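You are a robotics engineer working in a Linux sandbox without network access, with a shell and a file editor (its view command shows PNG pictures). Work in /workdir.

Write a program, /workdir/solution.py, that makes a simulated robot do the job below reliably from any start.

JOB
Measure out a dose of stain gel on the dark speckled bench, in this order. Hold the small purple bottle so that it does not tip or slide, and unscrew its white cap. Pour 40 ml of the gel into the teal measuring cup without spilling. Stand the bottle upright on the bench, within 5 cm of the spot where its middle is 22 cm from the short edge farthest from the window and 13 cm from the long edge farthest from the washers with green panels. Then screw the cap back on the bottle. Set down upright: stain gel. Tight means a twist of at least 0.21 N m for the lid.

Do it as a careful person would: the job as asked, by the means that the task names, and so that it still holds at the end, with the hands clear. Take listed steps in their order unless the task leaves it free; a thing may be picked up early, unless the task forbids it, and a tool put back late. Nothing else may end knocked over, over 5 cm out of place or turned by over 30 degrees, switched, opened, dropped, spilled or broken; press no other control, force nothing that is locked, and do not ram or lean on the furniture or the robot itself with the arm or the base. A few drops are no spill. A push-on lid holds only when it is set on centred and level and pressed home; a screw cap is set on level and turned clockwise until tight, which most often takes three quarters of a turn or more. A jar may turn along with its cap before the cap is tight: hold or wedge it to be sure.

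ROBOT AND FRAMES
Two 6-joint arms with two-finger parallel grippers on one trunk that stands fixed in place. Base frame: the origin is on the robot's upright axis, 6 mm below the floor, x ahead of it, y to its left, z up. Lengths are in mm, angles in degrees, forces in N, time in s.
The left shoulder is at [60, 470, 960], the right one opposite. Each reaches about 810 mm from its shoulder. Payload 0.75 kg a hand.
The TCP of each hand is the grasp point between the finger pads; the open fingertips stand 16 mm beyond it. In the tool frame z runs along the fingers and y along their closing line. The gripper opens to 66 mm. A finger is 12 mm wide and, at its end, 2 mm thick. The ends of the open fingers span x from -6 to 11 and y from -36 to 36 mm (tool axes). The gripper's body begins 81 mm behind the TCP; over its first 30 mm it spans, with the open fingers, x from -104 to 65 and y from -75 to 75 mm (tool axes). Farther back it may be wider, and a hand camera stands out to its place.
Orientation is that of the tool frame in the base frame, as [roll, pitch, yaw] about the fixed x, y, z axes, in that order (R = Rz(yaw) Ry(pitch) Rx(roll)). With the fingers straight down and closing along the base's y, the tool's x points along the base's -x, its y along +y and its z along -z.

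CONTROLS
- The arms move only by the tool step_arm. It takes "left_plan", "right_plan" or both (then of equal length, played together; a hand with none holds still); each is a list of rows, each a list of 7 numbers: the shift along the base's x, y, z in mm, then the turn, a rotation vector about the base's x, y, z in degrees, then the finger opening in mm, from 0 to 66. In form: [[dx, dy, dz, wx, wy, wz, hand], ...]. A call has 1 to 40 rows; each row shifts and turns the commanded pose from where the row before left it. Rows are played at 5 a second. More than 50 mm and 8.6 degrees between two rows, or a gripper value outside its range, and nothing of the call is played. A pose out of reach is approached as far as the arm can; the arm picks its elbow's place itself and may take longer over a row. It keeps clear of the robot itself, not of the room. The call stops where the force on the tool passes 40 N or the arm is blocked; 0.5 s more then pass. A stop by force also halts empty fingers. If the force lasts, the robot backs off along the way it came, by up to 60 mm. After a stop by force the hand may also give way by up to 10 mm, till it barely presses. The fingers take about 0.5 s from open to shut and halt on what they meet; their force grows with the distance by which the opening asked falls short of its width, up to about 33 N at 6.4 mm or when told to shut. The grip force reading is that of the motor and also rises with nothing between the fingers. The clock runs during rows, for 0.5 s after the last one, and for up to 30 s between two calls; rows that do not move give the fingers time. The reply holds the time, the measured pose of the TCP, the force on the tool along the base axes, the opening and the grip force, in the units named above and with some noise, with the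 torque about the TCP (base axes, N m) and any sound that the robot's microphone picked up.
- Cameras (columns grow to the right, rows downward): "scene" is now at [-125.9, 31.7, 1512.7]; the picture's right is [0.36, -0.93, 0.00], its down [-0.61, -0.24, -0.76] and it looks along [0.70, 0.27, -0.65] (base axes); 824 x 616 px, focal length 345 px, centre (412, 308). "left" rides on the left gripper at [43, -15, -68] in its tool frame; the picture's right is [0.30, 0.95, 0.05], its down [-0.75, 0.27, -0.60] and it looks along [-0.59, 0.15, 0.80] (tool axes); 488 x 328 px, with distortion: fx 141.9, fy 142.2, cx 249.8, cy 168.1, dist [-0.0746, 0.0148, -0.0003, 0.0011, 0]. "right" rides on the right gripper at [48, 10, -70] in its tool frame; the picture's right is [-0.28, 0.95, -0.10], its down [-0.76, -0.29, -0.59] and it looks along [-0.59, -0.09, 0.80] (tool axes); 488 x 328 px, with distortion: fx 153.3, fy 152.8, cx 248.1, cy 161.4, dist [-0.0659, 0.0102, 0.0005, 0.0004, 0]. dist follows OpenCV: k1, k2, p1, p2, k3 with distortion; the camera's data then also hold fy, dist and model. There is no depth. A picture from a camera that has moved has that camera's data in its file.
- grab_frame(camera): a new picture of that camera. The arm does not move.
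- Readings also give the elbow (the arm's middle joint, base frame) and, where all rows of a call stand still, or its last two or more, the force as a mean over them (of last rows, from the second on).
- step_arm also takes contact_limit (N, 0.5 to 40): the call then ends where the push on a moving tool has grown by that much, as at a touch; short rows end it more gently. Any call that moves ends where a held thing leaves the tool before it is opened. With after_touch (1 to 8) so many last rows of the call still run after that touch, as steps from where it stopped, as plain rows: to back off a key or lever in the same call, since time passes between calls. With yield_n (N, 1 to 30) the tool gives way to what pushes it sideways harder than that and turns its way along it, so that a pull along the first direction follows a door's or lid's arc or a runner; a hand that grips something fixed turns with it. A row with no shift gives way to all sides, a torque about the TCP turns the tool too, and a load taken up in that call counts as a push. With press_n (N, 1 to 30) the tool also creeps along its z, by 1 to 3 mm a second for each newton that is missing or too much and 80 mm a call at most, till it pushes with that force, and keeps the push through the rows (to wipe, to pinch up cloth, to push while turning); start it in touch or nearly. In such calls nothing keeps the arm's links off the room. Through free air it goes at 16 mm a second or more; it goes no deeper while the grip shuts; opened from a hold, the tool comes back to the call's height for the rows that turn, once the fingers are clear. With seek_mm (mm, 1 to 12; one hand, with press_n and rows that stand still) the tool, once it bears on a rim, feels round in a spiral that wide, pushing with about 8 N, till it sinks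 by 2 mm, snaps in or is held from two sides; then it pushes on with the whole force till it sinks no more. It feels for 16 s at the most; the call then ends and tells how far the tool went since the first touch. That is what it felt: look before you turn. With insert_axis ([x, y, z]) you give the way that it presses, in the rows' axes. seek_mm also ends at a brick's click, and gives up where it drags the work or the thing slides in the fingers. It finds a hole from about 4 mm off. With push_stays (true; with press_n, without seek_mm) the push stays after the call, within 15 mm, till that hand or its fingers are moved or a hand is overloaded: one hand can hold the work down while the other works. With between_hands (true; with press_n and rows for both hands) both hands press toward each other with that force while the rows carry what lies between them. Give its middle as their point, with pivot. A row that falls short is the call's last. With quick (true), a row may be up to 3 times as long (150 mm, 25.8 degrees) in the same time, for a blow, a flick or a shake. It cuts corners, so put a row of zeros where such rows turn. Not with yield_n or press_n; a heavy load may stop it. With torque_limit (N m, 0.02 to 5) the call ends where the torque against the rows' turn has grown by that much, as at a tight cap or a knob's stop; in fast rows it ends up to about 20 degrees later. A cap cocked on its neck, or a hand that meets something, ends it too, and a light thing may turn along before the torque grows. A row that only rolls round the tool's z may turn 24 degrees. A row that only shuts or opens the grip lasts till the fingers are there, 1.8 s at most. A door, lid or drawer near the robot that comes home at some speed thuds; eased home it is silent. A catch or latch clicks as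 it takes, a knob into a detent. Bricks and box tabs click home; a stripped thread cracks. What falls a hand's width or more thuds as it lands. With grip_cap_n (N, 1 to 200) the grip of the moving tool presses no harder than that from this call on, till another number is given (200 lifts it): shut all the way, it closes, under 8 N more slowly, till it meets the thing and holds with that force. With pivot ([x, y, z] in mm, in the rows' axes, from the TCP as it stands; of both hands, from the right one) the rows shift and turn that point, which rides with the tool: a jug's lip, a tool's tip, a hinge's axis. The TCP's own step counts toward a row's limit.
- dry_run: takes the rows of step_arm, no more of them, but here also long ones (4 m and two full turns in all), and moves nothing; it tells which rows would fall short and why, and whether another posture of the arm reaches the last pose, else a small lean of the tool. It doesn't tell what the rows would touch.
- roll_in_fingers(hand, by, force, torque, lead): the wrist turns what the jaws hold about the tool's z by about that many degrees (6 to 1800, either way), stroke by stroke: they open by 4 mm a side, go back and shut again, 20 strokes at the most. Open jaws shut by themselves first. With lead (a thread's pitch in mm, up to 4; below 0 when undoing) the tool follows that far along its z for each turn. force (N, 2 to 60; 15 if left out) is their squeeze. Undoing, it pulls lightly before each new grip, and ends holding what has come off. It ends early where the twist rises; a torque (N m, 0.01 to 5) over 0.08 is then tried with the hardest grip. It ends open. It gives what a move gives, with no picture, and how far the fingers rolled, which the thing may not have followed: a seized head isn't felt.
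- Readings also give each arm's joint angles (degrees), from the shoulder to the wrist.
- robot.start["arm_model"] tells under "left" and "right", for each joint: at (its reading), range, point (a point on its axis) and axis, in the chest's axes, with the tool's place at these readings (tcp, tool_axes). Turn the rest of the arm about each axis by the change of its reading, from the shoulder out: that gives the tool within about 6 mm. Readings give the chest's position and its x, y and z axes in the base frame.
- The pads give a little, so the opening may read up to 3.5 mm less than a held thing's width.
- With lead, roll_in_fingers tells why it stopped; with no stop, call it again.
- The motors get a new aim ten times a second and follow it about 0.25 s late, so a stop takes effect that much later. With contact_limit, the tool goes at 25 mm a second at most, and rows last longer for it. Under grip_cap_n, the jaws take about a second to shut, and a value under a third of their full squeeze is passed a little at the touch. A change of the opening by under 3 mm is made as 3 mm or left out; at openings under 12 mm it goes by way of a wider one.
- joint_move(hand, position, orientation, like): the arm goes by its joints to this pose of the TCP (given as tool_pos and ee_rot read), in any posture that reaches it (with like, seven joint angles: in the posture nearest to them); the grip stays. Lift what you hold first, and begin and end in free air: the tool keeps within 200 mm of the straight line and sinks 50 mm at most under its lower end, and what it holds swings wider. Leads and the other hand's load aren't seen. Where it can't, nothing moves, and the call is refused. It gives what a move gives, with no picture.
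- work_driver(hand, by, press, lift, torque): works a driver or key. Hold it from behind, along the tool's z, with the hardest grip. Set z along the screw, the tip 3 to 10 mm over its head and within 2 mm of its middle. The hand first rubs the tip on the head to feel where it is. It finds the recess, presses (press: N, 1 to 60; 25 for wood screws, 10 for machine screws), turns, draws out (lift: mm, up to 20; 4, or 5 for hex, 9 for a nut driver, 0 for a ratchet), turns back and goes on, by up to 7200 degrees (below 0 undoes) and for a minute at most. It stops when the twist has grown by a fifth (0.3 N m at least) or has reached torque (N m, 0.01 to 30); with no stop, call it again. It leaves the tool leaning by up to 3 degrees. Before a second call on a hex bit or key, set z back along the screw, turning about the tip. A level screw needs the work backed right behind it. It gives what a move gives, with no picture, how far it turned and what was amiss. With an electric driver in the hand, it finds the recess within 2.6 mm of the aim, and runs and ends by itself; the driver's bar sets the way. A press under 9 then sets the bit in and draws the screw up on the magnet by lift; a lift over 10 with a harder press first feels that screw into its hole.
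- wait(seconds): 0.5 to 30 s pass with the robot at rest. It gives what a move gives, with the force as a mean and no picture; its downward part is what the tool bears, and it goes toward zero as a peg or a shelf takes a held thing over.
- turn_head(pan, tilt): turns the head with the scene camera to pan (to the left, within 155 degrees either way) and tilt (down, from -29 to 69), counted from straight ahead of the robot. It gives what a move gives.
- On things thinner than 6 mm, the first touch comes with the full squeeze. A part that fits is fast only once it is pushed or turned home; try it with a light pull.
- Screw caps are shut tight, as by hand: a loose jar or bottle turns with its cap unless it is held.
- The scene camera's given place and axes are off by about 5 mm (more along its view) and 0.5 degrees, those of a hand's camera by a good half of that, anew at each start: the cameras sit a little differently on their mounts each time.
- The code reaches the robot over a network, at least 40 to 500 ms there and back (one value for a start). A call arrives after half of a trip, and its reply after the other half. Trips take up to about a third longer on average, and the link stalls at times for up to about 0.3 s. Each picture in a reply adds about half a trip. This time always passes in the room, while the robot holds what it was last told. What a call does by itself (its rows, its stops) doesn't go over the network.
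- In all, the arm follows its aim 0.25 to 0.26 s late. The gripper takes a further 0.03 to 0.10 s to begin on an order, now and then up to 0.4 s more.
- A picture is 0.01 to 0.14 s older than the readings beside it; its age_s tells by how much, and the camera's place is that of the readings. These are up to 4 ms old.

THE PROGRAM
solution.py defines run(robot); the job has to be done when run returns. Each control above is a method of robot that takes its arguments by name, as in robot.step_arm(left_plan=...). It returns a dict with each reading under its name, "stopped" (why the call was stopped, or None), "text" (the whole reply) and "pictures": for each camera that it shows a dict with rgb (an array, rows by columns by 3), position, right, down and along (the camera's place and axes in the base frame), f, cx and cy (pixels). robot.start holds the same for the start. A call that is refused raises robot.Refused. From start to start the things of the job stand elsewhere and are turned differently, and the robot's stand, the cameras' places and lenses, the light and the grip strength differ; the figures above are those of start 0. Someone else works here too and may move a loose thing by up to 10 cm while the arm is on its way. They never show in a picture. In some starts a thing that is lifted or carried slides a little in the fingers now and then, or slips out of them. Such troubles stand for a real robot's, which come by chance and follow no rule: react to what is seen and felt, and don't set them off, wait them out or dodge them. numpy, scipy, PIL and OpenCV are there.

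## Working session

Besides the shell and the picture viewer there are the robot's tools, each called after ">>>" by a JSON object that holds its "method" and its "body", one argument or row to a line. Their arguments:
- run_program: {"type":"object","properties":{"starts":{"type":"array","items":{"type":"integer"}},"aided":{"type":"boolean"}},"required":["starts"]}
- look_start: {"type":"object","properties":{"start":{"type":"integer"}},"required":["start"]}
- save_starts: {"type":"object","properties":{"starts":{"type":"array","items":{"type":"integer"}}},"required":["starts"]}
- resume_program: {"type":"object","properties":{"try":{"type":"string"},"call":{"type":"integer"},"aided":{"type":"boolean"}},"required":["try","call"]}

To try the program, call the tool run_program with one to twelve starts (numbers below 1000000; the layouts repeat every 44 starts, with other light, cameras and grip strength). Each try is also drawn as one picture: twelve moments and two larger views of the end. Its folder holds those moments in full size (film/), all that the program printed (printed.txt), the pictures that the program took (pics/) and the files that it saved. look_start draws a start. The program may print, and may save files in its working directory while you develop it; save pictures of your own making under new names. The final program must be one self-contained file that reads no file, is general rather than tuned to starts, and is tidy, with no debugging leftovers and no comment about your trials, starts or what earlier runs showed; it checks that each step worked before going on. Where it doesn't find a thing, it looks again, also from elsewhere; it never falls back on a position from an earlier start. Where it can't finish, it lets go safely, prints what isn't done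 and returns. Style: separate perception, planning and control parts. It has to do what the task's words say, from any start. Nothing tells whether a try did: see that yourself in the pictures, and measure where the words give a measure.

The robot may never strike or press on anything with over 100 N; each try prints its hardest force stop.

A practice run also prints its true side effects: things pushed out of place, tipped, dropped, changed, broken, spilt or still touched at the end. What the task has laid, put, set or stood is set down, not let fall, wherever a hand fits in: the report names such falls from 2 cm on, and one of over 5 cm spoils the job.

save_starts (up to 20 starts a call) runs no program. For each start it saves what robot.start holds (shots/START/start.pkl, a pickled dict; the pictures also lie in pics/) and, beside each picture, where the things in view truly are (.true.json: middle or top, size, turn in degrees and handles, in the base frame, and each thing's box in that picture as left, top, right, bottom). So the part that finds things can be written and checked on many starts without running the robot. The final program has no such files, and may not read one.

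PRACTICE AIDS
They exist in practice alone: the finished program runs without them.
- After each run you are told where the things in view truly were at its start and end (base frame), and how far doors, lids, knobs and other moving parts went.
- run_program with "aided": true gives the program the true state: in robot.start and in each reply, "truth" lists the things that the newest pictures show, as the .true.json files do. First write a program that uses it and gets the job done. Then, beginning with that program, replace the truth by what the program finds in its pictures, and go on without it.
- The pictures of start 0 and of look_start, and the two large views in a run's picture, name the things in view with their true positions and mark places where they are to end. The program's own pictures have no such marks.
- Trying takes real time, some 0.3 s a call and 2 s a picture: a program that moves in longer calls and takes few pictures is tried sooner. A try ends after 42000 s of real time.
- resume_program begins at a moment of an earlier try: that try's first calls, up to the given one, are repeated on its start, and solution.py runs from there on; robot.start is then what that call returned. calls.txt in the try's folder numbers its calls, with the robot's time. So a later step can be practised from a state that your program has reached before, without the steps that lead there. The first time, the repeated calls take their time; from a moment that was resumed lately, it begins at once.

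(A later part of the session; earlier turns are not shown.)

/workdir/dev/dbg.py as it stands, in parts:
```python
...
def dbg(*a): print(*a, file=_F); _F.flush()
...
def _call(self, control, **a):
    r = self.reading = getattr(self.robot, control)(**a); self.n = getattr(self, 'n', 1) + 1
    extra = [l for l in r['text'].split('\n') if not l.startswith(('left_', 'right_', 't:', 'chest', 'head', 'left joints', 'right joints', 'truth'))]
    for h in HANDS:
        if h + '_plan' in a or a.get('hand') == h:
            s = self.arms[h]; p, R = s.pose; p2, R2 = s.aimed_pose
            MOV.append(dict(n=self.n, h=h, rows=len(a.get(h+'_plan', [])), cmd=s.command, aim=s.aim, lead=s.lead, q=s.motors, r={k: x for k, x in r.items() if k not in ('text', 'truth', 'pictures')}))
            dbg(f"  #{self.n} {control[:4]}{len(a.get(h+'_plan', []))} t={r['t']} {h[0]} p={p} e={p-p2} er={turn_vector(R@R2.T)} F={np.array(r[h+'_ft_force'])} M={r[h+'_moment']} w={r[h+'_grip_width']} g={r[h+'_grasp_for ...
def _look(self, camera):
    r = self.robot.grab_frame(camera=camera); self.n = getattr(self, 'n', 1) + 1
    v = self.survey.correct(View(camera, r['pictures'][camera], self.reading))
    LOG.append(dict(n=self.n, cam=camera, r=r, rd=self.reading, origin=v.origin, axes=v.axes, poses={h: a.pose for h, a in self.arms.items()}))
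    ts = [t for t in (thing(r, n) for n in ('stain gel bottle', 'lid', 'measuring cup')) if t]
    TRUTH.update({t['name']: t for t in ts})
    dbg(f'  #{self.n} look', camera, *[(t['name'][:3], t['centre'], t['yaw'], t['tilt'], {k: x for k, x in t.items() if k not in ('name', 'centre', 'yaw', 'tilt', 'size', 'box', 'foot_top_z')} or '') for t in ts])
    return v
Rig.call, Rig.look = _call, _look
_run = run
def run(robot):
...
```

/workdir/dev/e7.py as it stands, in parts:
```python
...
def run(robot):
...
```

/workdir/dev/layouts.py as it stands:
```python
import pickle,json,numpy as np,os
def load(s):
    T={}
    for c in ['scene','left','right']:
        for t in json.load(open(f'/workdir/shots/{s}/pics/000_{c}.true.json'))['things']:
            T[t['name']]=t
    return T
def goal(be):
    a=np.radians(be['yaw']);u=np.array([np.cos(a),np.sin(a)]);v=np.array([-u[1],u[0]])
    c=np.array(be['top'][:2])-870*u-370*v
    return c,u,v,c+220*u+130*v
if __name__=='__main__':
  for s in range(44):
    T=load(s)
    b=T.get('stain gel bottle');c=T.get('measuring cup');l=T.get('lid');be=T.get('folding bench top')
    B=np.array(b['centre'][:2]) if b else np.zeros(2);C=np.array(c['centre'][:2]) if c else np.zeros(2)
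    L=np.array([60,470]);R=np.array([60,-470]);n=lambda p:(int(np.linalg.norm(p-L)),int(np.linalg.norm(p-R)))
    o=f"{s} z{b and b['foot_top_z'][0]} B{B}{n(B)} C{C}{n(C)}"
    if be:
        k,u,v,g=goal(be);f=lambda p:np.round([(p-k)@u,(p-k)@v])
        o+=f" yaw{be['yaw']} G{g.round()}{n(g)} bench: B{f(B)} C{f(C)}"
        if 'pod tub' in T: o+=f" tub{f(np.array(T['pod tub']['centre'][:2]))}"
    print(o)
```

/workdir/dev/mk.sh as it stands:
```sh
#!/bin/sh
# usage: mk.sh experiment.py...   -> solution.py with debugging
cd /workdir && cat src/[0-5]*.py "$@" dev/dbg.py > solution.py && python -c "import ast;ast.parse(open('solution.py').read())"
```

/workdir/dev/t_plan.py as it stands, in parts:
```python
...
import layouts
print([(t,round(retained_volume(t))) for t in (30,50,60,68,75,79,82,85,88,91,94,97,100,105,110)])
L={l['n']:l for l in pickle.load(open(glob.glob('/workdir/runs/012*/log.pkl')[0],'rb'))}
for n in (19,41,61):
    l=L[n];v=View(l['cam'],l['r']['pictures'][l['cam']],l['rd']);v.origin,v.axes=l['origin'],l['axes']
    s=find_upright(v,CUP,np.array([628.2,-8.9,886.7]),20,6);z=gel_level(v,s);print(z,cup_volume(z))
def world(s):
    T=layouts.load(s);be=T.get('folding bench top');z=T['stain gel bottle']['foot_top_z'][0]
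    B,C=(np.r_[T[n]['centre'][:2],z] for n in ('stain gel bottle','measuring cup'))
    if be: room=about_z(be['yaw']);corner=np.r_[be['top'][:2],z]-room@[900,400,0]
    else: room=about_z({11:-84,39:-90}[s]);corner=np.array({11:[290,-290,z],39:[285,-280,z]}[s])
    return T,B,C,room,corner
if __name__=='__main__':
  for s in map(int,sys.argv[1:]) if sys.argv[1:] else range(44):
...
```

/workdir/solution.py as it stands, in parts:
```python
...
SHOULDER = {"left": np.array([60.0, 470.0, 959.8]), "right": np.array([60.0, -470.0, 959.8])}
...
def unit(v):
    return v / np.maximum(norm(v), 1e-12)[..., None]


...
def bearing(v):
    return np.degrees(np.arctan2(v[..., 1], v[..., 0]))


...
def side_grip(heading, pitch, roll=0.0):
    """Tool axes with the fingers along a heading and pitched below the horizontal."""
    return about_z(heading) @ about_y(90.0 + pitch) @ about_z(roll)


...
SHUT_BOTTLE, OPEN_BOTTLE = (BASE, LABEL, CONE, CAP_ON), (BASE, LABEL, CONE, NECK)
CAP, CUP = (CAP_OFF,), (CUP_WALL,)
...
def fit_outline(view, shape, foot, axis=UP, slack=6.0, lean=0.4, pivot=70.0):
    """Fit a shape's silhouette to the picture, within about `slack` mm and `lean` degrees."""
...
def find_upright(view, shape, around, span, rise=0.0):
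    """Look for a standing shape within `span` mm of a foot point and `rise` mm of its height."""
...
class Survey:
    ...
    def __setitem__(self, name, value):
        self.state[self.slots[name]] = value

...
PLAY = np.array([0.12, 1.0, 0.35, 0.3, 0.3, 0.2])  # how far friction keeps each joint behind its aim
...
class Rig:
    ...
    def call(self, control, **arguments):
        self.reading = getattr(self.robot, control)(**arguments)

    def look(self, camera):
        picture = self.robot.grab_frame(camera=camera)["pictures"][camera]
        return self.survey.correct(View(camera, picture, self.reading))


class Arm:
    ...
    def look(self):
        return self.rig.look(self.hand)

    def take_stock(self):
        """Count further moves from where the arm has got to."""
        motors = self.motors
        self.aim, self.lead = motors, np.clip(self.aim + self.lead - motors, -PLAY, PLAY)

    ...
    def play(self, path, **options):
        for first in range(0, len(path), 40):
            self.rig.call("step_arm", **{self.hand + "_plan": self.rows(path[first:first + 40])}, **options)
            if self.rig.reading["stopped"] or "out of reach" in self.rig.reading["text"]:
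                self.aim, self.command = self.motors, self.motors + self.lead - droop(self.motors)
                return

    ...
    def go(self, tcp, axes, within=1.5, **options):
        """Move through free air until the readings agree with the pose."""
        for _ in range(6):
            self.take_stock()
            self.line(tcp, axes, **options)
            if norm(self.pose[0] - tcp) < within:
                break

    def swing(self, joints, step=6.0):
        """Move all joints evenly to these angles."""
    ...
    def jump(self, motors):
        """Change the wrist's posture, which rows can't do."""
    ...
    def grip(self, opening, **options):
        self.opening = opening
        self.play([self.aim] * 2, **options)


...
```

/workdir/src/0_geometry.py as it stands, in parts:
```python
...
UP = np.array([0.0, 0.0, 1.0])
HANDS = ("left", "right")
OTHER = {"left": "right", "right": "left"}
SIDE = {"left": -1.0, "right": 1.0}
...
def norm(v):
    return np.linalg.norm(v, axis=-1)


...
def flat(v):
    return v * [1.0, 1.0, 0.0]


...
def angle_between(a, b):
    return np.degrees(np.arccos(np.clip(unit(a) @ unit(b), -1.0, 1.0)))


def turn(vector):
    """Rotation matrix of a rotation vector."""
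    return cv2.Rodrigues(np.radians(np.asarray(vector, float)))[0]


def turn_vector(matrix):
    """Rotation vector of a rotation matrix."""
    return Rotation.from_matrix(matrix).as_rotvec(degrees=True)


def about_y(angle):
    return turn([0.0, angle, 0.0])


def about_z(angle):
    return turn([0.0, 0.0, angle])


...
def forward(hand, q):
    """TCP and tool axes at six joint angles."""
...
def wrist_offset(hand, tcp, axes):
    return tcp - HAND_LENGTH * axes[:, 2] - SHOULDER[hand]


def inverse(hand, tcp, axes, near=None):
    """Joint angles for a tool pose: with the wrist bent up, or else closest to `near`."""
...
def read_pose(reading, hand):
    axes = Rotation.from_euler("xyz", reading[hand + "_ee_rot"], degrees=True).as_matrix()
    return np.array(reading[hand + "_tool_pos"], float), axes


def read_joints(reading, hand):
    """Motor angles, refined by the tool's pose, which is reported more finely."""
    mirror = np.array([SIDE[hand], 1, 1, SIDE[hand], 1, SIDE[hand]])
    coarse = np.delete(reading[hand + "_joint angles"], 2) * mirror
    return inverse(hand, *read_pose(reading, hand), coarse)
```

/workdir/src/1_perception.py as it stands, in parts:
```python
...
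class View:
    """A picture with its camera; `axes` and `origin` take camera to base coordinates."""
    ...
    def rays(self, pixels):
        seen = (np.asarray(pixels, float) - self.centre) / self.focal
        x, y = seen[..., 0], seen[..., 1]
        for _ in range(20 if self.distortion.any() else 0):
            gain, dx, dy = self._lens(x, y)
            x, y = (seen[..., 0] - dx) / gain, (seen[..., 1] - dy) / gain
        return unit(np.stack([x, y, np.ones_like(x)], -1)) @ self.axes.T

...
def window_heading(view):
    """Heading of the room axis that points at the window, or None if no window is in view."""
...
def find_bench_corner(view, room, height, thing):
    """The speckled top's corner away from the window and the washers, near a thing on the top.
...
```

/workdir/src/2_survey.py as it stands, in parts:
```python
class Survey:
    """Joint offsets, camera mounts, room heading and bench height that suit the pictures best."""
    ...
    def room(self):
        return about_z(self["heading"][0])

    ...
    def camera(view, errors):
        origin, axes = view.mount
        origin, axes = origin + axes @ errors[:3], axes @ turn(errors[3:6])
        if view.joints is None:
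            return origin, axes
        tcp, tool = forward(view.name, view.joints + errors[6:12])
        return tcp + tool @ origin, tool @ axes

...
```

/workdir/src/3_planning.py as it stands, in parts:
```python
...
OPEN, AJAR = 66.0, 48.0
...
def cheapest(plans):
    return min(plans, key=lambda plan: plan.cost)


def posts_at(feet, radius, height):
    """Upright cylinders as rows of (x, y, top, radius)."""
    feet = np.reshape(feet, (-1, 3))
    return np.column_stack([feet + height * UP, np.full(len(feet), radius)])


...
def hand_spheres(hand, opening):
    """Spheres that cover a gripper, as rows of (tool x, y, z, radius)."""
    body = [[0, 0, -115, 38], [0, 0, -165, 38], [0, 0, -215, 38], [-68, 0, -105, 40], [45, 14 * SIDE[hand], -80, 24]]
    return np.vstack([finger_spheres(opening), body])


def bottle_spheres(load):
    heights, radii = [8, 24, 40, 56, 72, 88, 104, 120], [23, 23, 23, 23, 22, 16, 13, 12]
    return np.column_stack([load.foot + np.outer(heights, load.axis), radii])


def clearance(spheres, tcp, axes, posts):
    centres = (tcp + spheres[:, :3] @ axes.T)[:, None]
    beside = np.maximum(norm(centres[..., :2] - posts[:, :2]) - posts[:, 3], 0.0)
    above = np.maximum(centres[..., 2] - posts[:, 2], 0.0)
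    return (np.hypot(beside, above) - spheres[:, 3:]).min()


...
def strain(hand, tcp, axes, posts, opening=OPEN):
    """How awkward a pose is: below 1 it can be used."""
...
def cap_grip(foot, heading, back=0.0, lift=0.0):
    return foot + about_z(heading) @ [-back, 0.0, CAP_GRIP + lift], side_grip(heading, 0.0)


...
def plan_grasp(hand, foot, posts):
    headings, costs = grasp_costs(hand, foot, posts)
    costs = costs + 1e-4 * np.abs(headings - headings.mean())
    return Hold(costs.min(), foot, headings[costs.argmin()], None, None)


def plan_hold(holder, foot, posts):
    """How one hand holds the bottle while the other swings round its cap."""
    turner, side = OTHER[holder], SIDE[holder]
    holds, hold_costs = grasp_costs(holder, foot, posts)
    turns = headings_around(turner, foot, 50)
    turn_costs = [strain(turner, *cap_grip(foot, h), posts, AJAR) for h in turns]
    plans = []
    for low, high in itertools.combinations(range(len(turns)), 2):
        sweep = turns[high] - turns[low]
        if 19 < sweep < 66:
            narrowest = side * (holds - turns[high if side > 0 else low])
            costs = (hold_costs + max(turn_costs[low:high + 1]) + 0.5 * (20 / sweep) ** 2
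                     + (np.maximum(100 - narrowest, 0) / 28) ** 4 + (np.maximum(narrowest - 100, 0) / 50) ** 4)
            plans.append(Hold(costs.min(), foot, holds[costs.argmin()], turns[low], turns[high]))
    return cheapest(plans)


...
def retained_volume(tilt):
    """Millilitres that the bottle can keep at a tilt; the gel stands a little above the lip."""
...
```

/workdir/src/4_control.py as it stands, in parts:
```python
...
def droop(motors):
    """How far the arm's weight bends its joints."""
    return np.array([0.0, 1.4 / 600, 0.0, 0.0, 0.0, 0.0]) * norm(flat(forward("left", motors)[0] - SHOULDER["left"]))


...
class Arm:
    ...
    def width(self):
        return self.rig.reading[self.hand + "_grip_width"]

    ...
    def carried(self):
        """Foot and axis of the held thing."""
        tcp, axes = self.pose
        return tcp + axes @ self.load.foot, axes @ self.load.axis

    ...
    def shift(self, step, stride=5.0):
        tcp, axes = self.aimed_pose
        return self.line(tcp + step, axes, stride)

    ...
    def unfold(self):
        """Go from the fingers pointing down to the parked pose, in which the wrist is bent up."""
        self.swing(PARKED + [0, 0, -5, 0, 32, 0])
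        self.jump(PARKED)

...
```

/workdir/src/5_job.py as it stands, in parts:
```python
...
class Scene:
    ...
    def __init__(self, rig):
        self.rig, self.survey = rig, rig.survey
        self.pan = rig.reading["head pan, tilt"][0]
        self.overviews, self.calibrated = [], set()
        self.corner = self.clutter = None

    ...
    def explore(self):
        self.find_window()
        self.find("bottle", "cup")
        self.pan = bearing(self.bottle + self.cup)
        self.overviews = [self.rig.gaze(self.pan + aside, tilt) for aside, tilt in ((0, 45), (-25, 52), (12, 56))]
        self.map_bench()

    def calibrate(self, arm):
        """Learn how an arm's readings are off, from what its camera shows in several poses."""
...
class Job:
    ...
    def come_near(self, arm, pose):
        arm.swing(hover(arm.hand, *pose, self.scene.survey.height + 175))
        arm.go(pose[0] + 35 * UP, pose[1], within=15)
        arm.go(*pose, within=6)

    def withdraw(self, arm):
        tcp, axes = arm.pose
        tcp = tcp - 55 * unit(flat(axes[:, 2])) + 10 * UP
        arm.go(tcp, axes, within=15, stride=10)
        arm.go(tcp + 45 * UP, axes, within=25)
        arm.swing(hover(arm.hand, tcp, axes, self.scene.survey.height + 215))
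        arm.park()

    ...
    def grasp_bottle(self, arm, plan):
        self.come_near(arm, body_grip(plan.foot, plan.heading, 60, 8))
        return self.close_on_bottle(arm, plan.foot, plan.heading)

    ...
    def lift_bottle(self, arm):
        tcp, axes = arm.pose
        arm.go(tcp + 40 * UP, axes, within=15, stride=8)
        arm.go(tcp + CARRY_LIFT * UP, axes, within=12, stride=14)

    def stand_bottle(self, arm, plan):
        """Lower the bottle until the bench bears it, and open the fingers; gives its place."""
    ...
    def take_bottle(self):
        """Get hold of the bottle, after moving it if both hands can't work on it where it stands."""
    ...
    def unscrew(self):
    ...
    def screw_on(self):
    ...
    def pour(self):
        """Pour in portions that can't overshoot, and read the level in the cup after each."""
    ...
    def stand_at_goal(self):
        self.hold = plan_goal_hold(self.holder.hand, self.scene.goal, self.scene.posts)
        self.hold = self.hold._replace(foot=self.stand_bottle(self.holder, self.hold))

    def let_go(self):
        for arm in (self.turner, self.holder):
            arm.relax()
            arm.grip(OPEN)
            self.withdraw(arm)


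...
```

```bash
cd /workdir/dev && cat > mock.py <<'E'
import os;os.environ['OMP_NUM_THREADS']=os.environ['OPENBLAS_NUM_THREADS']='1'
from lib import *
import lib,traceback,copy
from t_plan import world
cv2.setNumThreads(1)
class Refused(Exception): pass
class Mock:
    Refused=Refused
    def __init__(m,s):
        m.rng=r=np.random.default_rng(s);m.start=st=pickle.load(open(f'/workdir/shots/{s%44}/start.pkl','rb'))
        T,B,m.cup,m.room,m.corner=world(s%44);m.z=B[2];m.tub=(np.r_[T['pod tub']['centre'][:2],m.z] if 'pod tub' in T else m.corner+m.room@[335,400,0])
        m.bot=(B,UP);m.cap=None;m.ang=0.;m.fill=r.uniform(48,80);m.ml=m.spill=0;m.t=0;m.n=0;m.pics=0;m.head=list(st['head pan, tilt']);m.hit={};m.notes=[]
        m.q={h:read_joints(st,h) for h in HANDS};m.cq=dict(m.q);m.cmd={h:forward(h,m.q[h]) for h in HANDS};m.w={h:66. for h in HANDS};m.held={h:None for h in HANDS}
        m.off={h:r.normal(size=6)*[.7,.5,.5,2,1.2,3] for h in HANDS};m.V={c:View(c,st['pictures'][c],st) for c in ('scene',)+HANDS};m.err={c:r.normal(size=6)*([3,3,5,.3,.3,.3] if c=='scene' else [1.3,1.3,1.8,.2,.2,.2]) for c in m.V}
        m.rays={c:(v.rays(np.stack(np.meshgrid(np.arange(v.rgb.shape[1]),np.arange(v.rgb.shape[0])),-1).reshape(-1,2))@v.axes).astype(np.float32) for c,v in m.V.items()}
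        m.tex=cv2.GaussianBlur(r.normal(size=(900,400)),(0,0),.9);m.tex=np.clip(45+110*m.tex,15,140);m.mover=r.random()<.3
    def true(m,h): return forward(h,m.q[h]+m.off[h])
    def read(m,stop=None):
        m.n+=1;d={'t':m.t,'stopped':stop,'text':'','head pan, tilt':m.head}
        for h in HANDS:
            p,R=forward(h,m.q[h]);s=SIDE[h]
            d.update({h+'_tool_pos':p.round(1),h+'_ee_rot':Rotation.from_matrix(R).as_euler('xyz',degrees=True).round(1),h+'_grip_width':m.w[h],h+'_moment':[0,0,0],h+'_joint angles':np.insert(m.q[h]*[s,1,1,s,1,s],2,0)})
        return d
    def wait(m,seconds): m.t+=seconds;return m.read()
    def turn_head(m,pan,tilt): m.head=[pan,tilt];m.t+=1.2;return m.read()
    def settle(m,h,cq):
        m.cq[h]=cq;c=cq+droop(cq)*1.15;m.q[h]=np.clip(m.q[h],c-1.15*PLAY,c+1.15*PLAY)
    def joint_move(m,hand,position,orientation,like):
        s=SIDE[hand];m.cmd[hand]=(np.array(position),Rotation.from_euler('xyz',orientation,degrees=True).as_matrix());m.t+=1.5
        m.settle(hand,inverse(hand,*m.cmd[hand],np.delete(like,2)*[s,1,1,s,1,s]));return m.read()
    def capat(m): return m.cap or (m.bot[0]+(109.5+min(m.ang,380)/120)*m.bot[1],m.bot[1])
    def raise_(m,h,dz):
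        p,R=m.true(h);m.q[h]=inverse(h,p+dz*UP,R,m.q[h]+m.off[h])-m.off[h]
    def note(m,k,v):
        if v<m.hit.get(k,(0,))[0]: m.hit[k]=(round(v),m.n)
    def row(m,h,row,torque_limit):
        assert norm(np.array(row[:3]))<=50 and norm(np.array(row[3:6]))<=8.6
        m.t+=.2;p,R=m.cmd[h];m.cmd[h]=p,R=p+row[:3],turn(row[3:6])@R;cq=inverse(h,p,R,m.cq[h]);R0=m.true(h)[1]
        m.note('span'+h[0],601-norm(wrist_offset(h,p,R)));m.note('lim'+h[0],min(173-abs(cq[3]),173-abs(cq[5]),69-cq[1],cq[4]+104));m.note('jump'+h[0],40-np.abs(cq-m.cq[h]).max())
        if cq[4]*m.cq[h][4]<0: m.note('flip'+h[0],-1)
        m.settle(h,cq);p,R=m.true(h);stop=None
        if row[6]>m.w[h]+1 or (m.held[h] is None and row[6]>5):
            if m.held[h] and m.held[h][0]=='bot':
                m.note('drop',m.z+2-m.bot[0][2]);m.bot=(flat(m.bot[0])+m.z*UP,UP)
            if m.held[h] and m.held[h][0]=='cap' and m.cap: m.note('capdrop',-1)
            m.held[h]=None;m.w[h]=row[6]
        elif m.held[h] is None:
            d=(flat(m.bot[0]-p))@R;z=p[2]-m.bot[0][2];m.w[h]=0
            if norm(d)<12 and z<135:
                m.note('offc'+h[0],5-norm(d));k='bot' if z<90 else 'cap';m.w[h]=41 if k=='bot' else 24
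                if k=='bot': m.bot=(m.bot[0]-d[1]*R[:,1],UP)
                o=m.bot if k=='bot' else m.capat();m.held[h]=(k,((o[0]-p)@R)*[1,k=='bot',1],o[1]@R)
        elif m.held[h][0]=='bot':
            _,f,a=m.held[h];dz=m.z-(p+R@f)[2]
            if dz>0: m.raise_(h,dz);p,R=m.true(h)
            m.bot=(p+R@f,R@a);t=angle_between(m.bot[1],UP)
            if m.cap and t>40:
                out=max(m.fill-retained_volume(t),0);m.fill-=out
                if norm(flat(m.bot[0]+128*m.bot[1]-m.cup))<20: m.ml+=out
                else: m.spill+=out
        else:
            _,f,a=m.held[h];c=p+R@f;lip=m.bot[0]+128*m.bot[1]
            if m.cap is None:
                m.ang=min(m.ang+turn_vector(R@R0.T)[2],381)
                if m.ang<0:
                    m.ang=0
                    if torque_limit: stop='torque'
                dz=m.capat()[0][2]-c[2]
                if m.ang<380 or dz>0: m.raise_(h,dz)
                elif dz<-1: m.cap=(c,R@a);m.inside=True
            else:
                if c[2]>lip[2]: m.inside=False
                elif not m.inside and norm(flat(c-lip))<23:
                    m.inside=norm(flat(c-lip))<1.8
                    if not m.inside: m.raise_(h,lip[2]-c[2]);c[2]=lip[2];m.note('missneck',-norm(flat(c-lip)))
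                m.cap=None if m.inside and c[2]<lip[2]-15 else (c,R@a)
        p,R=m.true(h);S=hand_spheres(h,m.w[h]);o=OTHER[h];po,Ro=m.true(o);So=hand_spheres(o,m.w[o])
        if m.held[h] is None or m.held[h][0]=='cap':
            if m.bot[1][2]>.98: m.note('bottle'+h[0],clearance(S,p,R,np.vstack([posts_at(m.bot[0],22,80),posts_at(m.bot[0],11,128)]))+8)
        m.note('bench'+h[0],((p+S[:,:3]@R.T)[:,2]-S[:,3]).min()-m.z)
        if m.held[h] and m.held[h][0]=='bot': S=np.vstack([S,bottle_spheres(Load(*m.held[h][1:]))])
        m.note('cup'+h[0],clearance(S,p,R,posts_at(m.cup,31,75))-3);m.note('tub'+h[0],clearance(S,p,R,posts_at(m.tub+np.outer([-26,26],m.room[:,0]),62,45)))
        m.note('hands',(norm((p+S[:,:3]@R.T)[:,None]-(po+So[:,:3]@Ro.T))-S[:,3:]-So[:,3]).min())
        if m.mover and norm(p-m.bot[0])<280:
            m.mover=False
            for _ in range(99):
                f=m.bot[0]+about_z(m.rng.uniform(0,360))@[m.rng.uniform(40,100),0,0];u=(f-m.corner)@m.room
                if u[:2].min()>35 and norm(f-m.cup)>85 and norm(f-m.tub)>130: m.bot=(f,UP);m.notes.append('moved');break
        return stop
    def step_arm(m,left_plan=None,right_plan=None,torque_limit=None,**k):
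        h='left' if left_plan else 'right';stop=None;assert 0<len(left_plan or right_plan)<=40
        for row in left_plan or right_plan:
            stop=m.row(h,row,torque_limit)
            if stop: break
        m.t+=.8;return m.read(stop)
    def grab_frame(m,camera):
        v=copy.copy(m.V[camera]);m.t+=.3;m.pics+=1
        if camera=='scene':
            R=about_z(m.head[0])@about_y(m.head[1]);o=np.array([-205,0,1515.])+about_z(m.head[0])@[87,0,0];A=np.column_stack([-R[:,1],-R[:,2],R[:,0]]);v.mount=(o,A);to,tA=Survey.camera(v,m.err[camera])
        else:
            c=v.carried(*forward(camera,m.q[camera]));o,A=c.origin,c.axes;v.joints=m.q[camera];to,tA=Survey.camera(v,np.r_[m.err[camera],m.off[camera]])
        d=dict(m.start['pictures'][camera],position=o,right=A[:,0],down=A[:,1],along=A[:,2],rgb=m.render(to,m.rays[camera]@tA.T.astype(np.float32),v.rgb.shape))
        r=m.read();r['pictures']={camera:d};return r
    def render(m,o,D,shape):
        Dr=D@m.room.astype(np.float32);orr=((o-m.corner)@m.room).astype(np.float32);Dr[Dr==0]=1e-6
        tt=(np.where(Dr>0,np.float32([2600,2200,1700]),np.float32([-2500,-2000,-880]))-orr)/Dr;ax=tt.argmin(1);t=tt.min(1);P=orr+t[:,None]*Dr
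        g=(((P+5077)//400).astype(np.int32)@np.int32([1,2,3]))%4*22+50+ax*12;g[(ax==0)&(P[:,0]>0)&(P[:,2]>100)&(abs(P[:,1]-400)<900)]=235
        col=np.repeat(g[:,None],3,1).astype(np.float32)*np.float32([1,.92,.85])
        for z,lo,hi,c in ((0,[0,0],[1800,800],None),(45,((m.tub-m.corner)@m.room)[:2]-[85,59],((m.tub-m.corner)@m.room)[:2]+[85,59],[5,80,72])):
            tb=(z-orr[2])/Dr[:,2];P=orr[:2]+tb[:,None]*Dr[:,:2];k=np.nonzero((tb>0)&(tb<t)&(P[:,0]>lo[0])&(P[:,1]>lo[1])&(P[:,0]<hi[0])&(P[:,1]<hi[1]))[0];t[k]=tb[k]
            col[k]=c or m.tex[(P[k,0]/2).astype(int),(P[k,1]/2).astype(int)][:,None]*[1,.88,.85]
        def near(c,r):
            e=c-o;L=norm(e);return np.nonzero(D@np.float32(e/L)>np.sqrt(max(1-(r/L)**2,0)))[0]
        def lathe(f,a,parts):
            k=near(f+a*parts[-1][1]/2,parts[-1][1]/2+25);d=D[k].astype(float);e=o-f;ez=e@a;dz=d@a;er=e-ez*a;dr=d-dz[:,None]*a
            for z0,z1,r0,r1,c in parts:
                if z0==z1: roots=[(z0-ez)/dz]
                else:
                    s=(r1-r0)/(z1-z0);b=r0+s*(ez-z0);A=(dr*dr).sum(1)-(s*dz)**2;B=dr@er-b*s*dz;disc=B*B-A*(er@er-b*b);sq=np.sqrt(np.where(disc>0,disc,np.nan));roots=[(-B-sq)/A,(-B+sq)/A]
                for x in roots:
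                    z=ez+x*dz;ok=(x>0)&(x<t[k])&((norm(er+x[:,None]*dr)<r0) if z0==z1 else (z>z0)&(z<z1));t[k[ok]]=x[ok];col[k[ok]]=c
        pu=[75,22,70];lv=2.5+m.ml/2.04
        lathe(*m.bot,[(0,38,22,22,pu),(38,74,22,22,[150,140,110]),(74,80,22,20.1,pu),(80,100,20.1,10.1,pu),(100,128,10.1,10.1,pu)])
        lathe(*m.capat(),[(0,22,13.1,13.1,[200,195,180]),(22,22,13.1,0,[200,195,180])])
        lathe(m.cup,UP,[(lv,lv,24.8+lv/15,0,[7,19,30] if m.ml>1 else [18,73,70]),(2.5,75,25,29.8,[4,48,42]),(0,75,26.3,31.3,[4,52,46])])
        for h in HANDS:
            p,R=m.true(h);w=m.w[h]/2
            S=[(0,s*(w+r),z,r) for s in(1,-1) for z,r in ((12,3),(5,4),(-4,5),(-15,7),(-30,10),(-50,14))]+([] if norm(p-o)<100 else [(0,0,-115,38),(0,0,-170,38),(-68,0,-105,35)])
            for *c,r in S:
                c=p+R@c;k=near(c,r);k=k[t[k]>norm(c-o)-r/2];t[k]=norm(c-o);col[k]=14
        im=cv2.GaussianBlur(col.reshape(shape),(0,0),.7);return np.clip(im+m.rng.standard_normal(shape,np.float32)*1.2,0,255).astype(np.uint8)
if __name__=='__main__':
    for s in map(int,sys.argv[1:]):
        m=Mock(s);t0=time.time();out=[];lib.print=lambda *a:out.append(' '.join(map(str,a)))
        try: run(m)
        except Exception as e: out.append(repr(e)+' @'+'>'.join(f'{f.name}:{f.lineno}' for f in traceback.extract_tb(e.__traceback__)[2:]))
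        print(s,f"t{m.t:.0f} n{m.n} p{m.pics} ml{m.ml:.1f} sp{m.spill:.0f} goal{norm(m.bot[0]-m.corner-m.room@GOAL):.0f} ang{m.ang:.0f}",m.hit or '',*m.notes,*out,f'{time.time()-t0:.0f}s',flush=True)
E
python - <<'E'
p='/workdir/dev/t_plan.py';s=open(p).read()
a=s.index('print([(t,round');b=s.index('def world')
open(p,'w').write(s[:a]+s[b:])
E
python - <<'E'
from lib import *
import layouts
for s in (11,39,41):
    d=pickle.load(open(f'../shots/{s}/start.pkl','rb'));T=layouts.load(s);v=View('scene',d['pictures']['scene'],d);B=np.array(T['stain gel bottle']['centre'])-64*UP
    w=window_heading(v);print(s,w,w and find_bench_corner(v,about_z(w),B[2],B))
E
timeout 500 python mock.py 0 & timeout 500 python mock.py 4; wait
```

```text
11 -93.74898151654185 [ 345.2 -204.   879. ]
39 -83.49620800099797 [ 213.9 -302.7  878. ]
41 -92.75026971918362 [ 273.5 -196.   878. ]
4 t384 n231 p58 ml39.1 sp0 goal11 ang0  The cup holds 40 ml. 18s
0 t417 n245 p60 ml39.4 sp0 goal20 ang0 {'bottlel': (0, 183)} The cup holds 40 ml. 18s
```

```bash
cd /workdir/dev && sed -i 's/{11:-84,39:-90}/{11:-93.7,39:-83.5}/; s/11:\[290,-290,z\],39:\[285,-280,z\]/11:[345,-204,z],39:[214,-303,z]/' t_plan.py && (timeout 570 python mock.py $(seq 1 2 43) > /tmp/m1.txt 2>&1 & timeout 570 python mock.py $(seq 2 2 42) > /tmp/m2.txt 2>&1; wait); sort -n /tmp/m1.txt /tmp/m2.txt | sed "s/The cup holds//; s/'//g"
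```

```text
1 t391 n248 p61 ml39.7 sp0 goal12 ang0   41 ml. 19s
2 t408 n261 p65 ml39.1 sp0 goal24 ang0   40 ml. 21s
3 t388 n248 p61 ml38.6 sp0 goal17 ang0 {bottlel: (-1, 182)}  38 ml. 18s
4 t384 n231 p58 ml39.1 sp0 goal11 ang0   40 ml. 18s
5 t407 n270 p62 ml39.4 sp0 goal10 ang0   40 ml. 19s
6 t387 n240 p60 ml39.8 sp0 goal15 ang0 {hands: (-3, 230)}  40 ml. 19s
7 t394 n238 p59 ml39.3 sp0 goal14 ang0 {hands: (-1, 228)} moved  40 ml. 18s
8 t379 n234 p59 ml39.3 sp0 goal25 ang0   40 ml. 17s
9 t371 n234 p59 ml39.1 sp0 goal15 ang0  moved  40 ml. 17s
10 t419 n260 p64 ml39.8 sp0 goal15 ang0   41 ml. 20s
11 t146 n93 p32 ml0.0 sp0 goal173 ang0 {liml: (-8, 88), benchl: (-84, 88), hands: (-2, 87), spanl: (-1, 91)} moved Trouble("the cap isnt to be seen on the bottle") @unscrew:310>pinch_cap:261>see_cap:254 15s
12 t381 n238 p59 ml40.1 sp0 goal12 ang0 {hands: (0, 228)}  41 ml. 19s
13 t495 n365 p84 ml37.7 sp0 goal15 ang0 {hands: (-2, 218)}  38 ml. 22s
14 t382 n238 p59 ml39.2 sp0 goal28 ang0   40 ml. 17s
15 t420 n286 p67 ml39.3 sp0 goal14 ang0  moved  40 ml. 18s
16 t428 n301 p76 ml39.5 sp0 goal22 ang0 {offcr: (0, 157), bottler: (-1, 240), hands: (-2, 291)}  39 ml. 20s
17 t452 n314 p71 ml39.8 sp0 goal19 ang0 {bottler: (0, 93)} moved  40 ml. 19s
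18 t387 n244 p60 ml39.4 sp0 goal18 ang0 {bottler: (0, 196)}  41 ml. 18s
19 t388 n250 p62 ml39.0 sp0 goal19 ang0   40 ml. 18s
20 t445 n270 p65 ml39.0 sp0 goal12 ang0  moved  40 ml. 19s
21 t461 n312 p72 ml39.0 sp0 goal10 ang0   40 ml. 21s
22 t372 n228 p57 ml39.4 sp0 goal19 ang0 {hands: (-2, 218)} moved  40 ml. 18s
23 t416 n248 p67 ml39.9 sp0 goal12 ang381 {spanl: (-1, 246), liml: (-8, 230), benchl: (-75, 212), capdrop: (-1, 240)}  41 ml. Trouble("the cap isnt to be seen on the bottle") @screw_on:384>pinch_cap:261>see_cap:254 18s
24 t377 n240 p60 ml39.8 sp0 goal27 ang0   41 ml. 17s
25 t208 n129 p38 ml0.0 sp0 goal168 ang381  Trouble("the level in the cup isnt to be seen") @pour:451 14s
26 t371 n231 p58 ml39.8 sp0 goal18 ang0   40 ml. 17s
27 t372 n231 p58 ml39.6 sp0 goal20 ang0   40 ml. 16s
28 t415 n280 p64 ml38.9 sp0 goal23 ang0   39 ml. 17s
29 t458 n317 p72 ml38.3 sp0 goal11 ang0  moved  39 ml. 18s
30 t465 n311 p70 ml39.3 sp0 goal14 ang0   40 ml. 19s
31 t367 n231 p58 ml40.3 sp0 goal20 ang0  moved  41 ml. 18s
32 t378 n244 p61 ml39.3 sp0 goal17 ang0   40 ml. 18s
33 t451 n321 p72 ml39.0 sp0 goal13 ang0  moved  39 ml. 19s
34 t425 n261 p65 ml38.1 sp0 goal15 ang0   38 ml. 20s
35 t383 n241 p59 ml39.6 sp0 goal19 ang0  moved  40 ml. 17s
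36 t420 n286 p67 ml39.0 sp0 goal8 ang0   39 ml. 18s
37 t407 n267 p64 ml39.2 sp0 goal26 ang0 {bottlel: (0, 183)}  40 ml. 18s
38 t375 n231 p58 ml40.8 sp0 goal15 ang0   41 ml. 18s
39 t435 n285 p67 ml0.0 sp0 goal177 ang0 {limr: (-3, 55)} Trouble("the bottle couldnt be taken") @take_bottle:234 29s
40 t379 n232 p58 ml40.1 sp0 goal13 ang0   41 ml. 17s
41 t533 n298 p75 ml39.6 sp0 goal29 ang381 {spanl: (-1, 296), liml: (-10, 283), benchl: (-108, 279), jumpl: (0, 292), capdrop: (-1, 294)}  40 ml. Trouble("the cap isnt to be seen on the bottle") @screw_on:384>pinch_cap:261>see_cap:254 21s
42 t395 n234 p67 ml39.5 sp0 goal14 ang381 {spanl: (-1, 232), liml: (-8, 198), hands: (-9, 217), bottlel: (-1, 188), benchl: (-85, 207), capdrop: (-1, 226)} moved  40 ml. Trouble("the cap isnt to be seen on the bottle") @screw_on:384>pinch_cap:261>see_cap:254 20s
43 t404 n254 p62 ml39.4 sp0 goal3 ang0   40 ml. 17s
```

```bash
cd /workdir && python - <<'E'
p='src/3_planning.py';s=open(p).read()
s=s.replace('''    plans = []
    for low, high in''','''    raised_costs = [strain(turner, *cap_grip(foot, h, 0, 42), posts, AJAR) for h in turns]
    plans = []
    for low, high in''').replace("max(turn_costs[low:high + 1])","max(*turn_costs[low:high + 1], raised_costs[high])")
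open(p,'w').write(s)
p='dev/dbg.py';s=open(p).read()
s=s.replace('''_run = run''','''def _fmt(x):
    if isinstance(x, Sighting): return f'S({x.foot} {x.axis[:2]*57} {x.score:.2f})'
    if isinstance(x, tuple): return '(' + ' '.join(_fmt(y) for y in x) + ')'
    if isinstance(x, np.ndarray) and x.shape == (3, 3): return f'R(h{bearing(x[:,2]):.0f} p{angle_between(x[:,2],UP)-90:.0f})'
    if isinstance(x, float): return f'{x:.2f}'
    return str(x)
def _trace(owner, name):
    f = owner[name] if isinstance(owner, dict) else getattr(owner, name)
    def g(*a, **k):
        r = f(*a, **k); dbg('>', name, _fmt(r), f'T{time.time()-_T0:.0f}' if r is None else ''); return r
    owner.__setitem__(name, g) if isinstance(owner, dict) else setattr(owner, name, g)
_T0 = time.time()
for _n in 'find_upright gel_level plan_peek plan_goal_hold find_bench_corner next_tilt'.split(): _trace(globals(), _n)
for _c in (Job, Scene):
    for _n, _f in list(vars(_c).items()):
        if callable(_f) and _n not in ('__init__', 'scan', 'note', 'come_near'): _trace(_c, _n)
_solve = Survey.solve
def _solve2(self):
    _solve(self); pickle.dump(dict(state=self.state, slots=self.slots), open('survey.pkl', 'wb'))
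Survey.solve = _solve2
_run = run''')
s=s.replace("lead=s.lead, q=s.motors,","lead=s.lead, trim=s.trim, off=s.offsets, load=s.load and tuple(s.load), q=s.motors,")
s=s.replace("poses={h: a.pose for h, a in self.arms.items()}","poses={h: a.pose for h, a in self.arms.items()}, loads={h: a.load and tuple(a.load) for h, a in self.arms.items()}")
open(p,'w').write(s)
E
cat > dev/e8.py <<'E'


def far_test(job):
    rig, scene = job.rig, job.scene
    for arm in rig.arms.values(): arm.unfold()
    scene.explore(); A = rig.arms['right']; scene.calibrate(A); P = scene.bottle
    A.jump(PARKED + [0, 0, -5, 0, 32, 0]); h = bearing(P - SHOULDER['right']); R = side_grip(h, 90); down = np.array([0, 0, 90, 0, 90, 0.])
    A.swing(inverse('right', P + 230 * UP, R, down)); A.go(P + 165 * UP, R, within=4)
    s = fit_outline(A.look(), SHUT_BOTTLE, P, slack=5); dbg('top', _fmt(s)); P = s.foot if s.score > .3 else P
    A.go(P + 123 * UP, R, stride=8); dbg('at', _fmt(fit_outline(A.look(), SHUT_BOTTLE, P, slack=4)))
    A.grip(0); A.look()
    def roll(a, n, **k):
        rig.call('step_arm', right_plan=[[0, 0, 0, 0, 0, 0, 0]] * 6 + [[0, 0, 0, 0, 0, a, 0]] * n, **k); A.look()
    for press in (10, 20, 30): roll(5, 8, press_n=press)
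    for press in (10, 10, 10, 20): roll(-5, 8, press_n=press)
    roll(-5, 8, press_n=30, torque_limit=0.25)
    roll(-5, 8, press_n=30)
    rig.call('step_arm', right_plan=[[0, 0, 0, 0, 0, 0, 60]] * 3 + [[0, 0, 15, 0, 0, 0, 60]] * 5); A.look()

def dump_cup(job):
    A = job.holder; C = job.scene.cup; h = bearing(C - SHOULDER[A.hand]) - 14 * SIDE[A.hand]; R = side_grip(h, 16); f = unit(flat(R[:, 2]))
    if norm(np.cross(f, job.hold.foot - C)) < 95 and f @ (job.hold.foot - C) < 20:
        job.grasp_bottle(A, job.hold); job.lift_bottle(A)
        spots = [job.scene.corner + job.scene.survey.room @ [u, v, 0] for u in (50, 100) for v in (50, 150, 250)]
        job.stand_bottle(A, cheapest(plan_grasp(A.hand, p, job.scene.posts)._replace(cost=plan_grasp(A.hand, p, job.scene.posts).cost - norm(np.cross(f, p - C)) / 100) for p in spots)); job.withdraw(A)
    job.come_near(A, (C + 66 * UP - 65 * f, R)); s = find_upright(A.look(), CUP, C, 15, 6); C = s.foot
    A.go(C + 58 * UP - 40 * f, R); A.go(C + 56 * UP, R, stride=6); A.grip(0, grip_cap_n=200); A.take_stock(); A.shift(70 * UP, stride=10)
    A.play([A.aim + SIDE[A.hand] * r * np.eye(6)[5] for r in list(range(7, 141, 7)) + [140] * 12]); A.look()

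def run(robot):
    job = Job(robot)
    if job.scene.pan < -35: return far_test(job)
    job.take_bottle(); job.unscrew()
    try: job.pour()
    except Trouble as t: print(t)
    job.stand_at_goal()
    try: job.screw_on()
    except Trouble as t: print(t)
    job.turner.look(); job.holder.look()
    job.let_go(); job.rig.look('scene')
    dump_cup(job)
E
sh dev/mk.sh dev/e8.py && cat > dev/mockrun.py <<'E'
import mock,sys,os
os.makedirs('/tmp/mr',exist_ok=True);os.chdir('/tmp/mr')
_r=mock.Mock.read
def read(m,stop=None):
    d=_r(m,stop)
    for h in ('left','right'): d[h+'_ft_force']=[0,0,0];d[h+'_grasp_force']=0
    return d
mock.Mock.read=read
g={'__name__':'solution'};exec(compile(open('/workdir/solution.py').read(),'solution.py','exec'),g)
m=mock.Mock(int(sys.argv[1]));g['run'](m);print(m.t,m.ml,m.hit)
E
cd dev && python mockrun.py 41; tail -3 /tmp/mr/dbg.txt; python mockrun.py 0; grep '^>' /tmp/mr/dbg.txt | tail -5
```

```text
90.8000000000004 0 {}
  #57 look right
  #58 step8 t=90.5000000000004 r p=[ 436.  -445.  1063.3] e=[ 0.2  0.8 61.7] er=[ -0.5  -0.6 -80.5] F=[0 0 0] M=[0, 0, 0] w=60 g=0 q=[ 5.  4. 86.  1. 90. 78.]  ['']
  #59 look right
The cup holds 40 ml.
488.19999999999106 39.413032737781535 {'bottlel': (-1, 182), 'cupr': (-17, 293)}
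> check_load <solution.View object at 0x7fee27830690> 
> find_upright S([373.5  33.4 886.6] [-0.2 -0.2] 0.72) 
> stand_bottle [373.5  33.4 886.6] 
> withdraw None T20
> find_upright S([634.5 -10.1 886.1] [-0.  0.] 0.90) 
```

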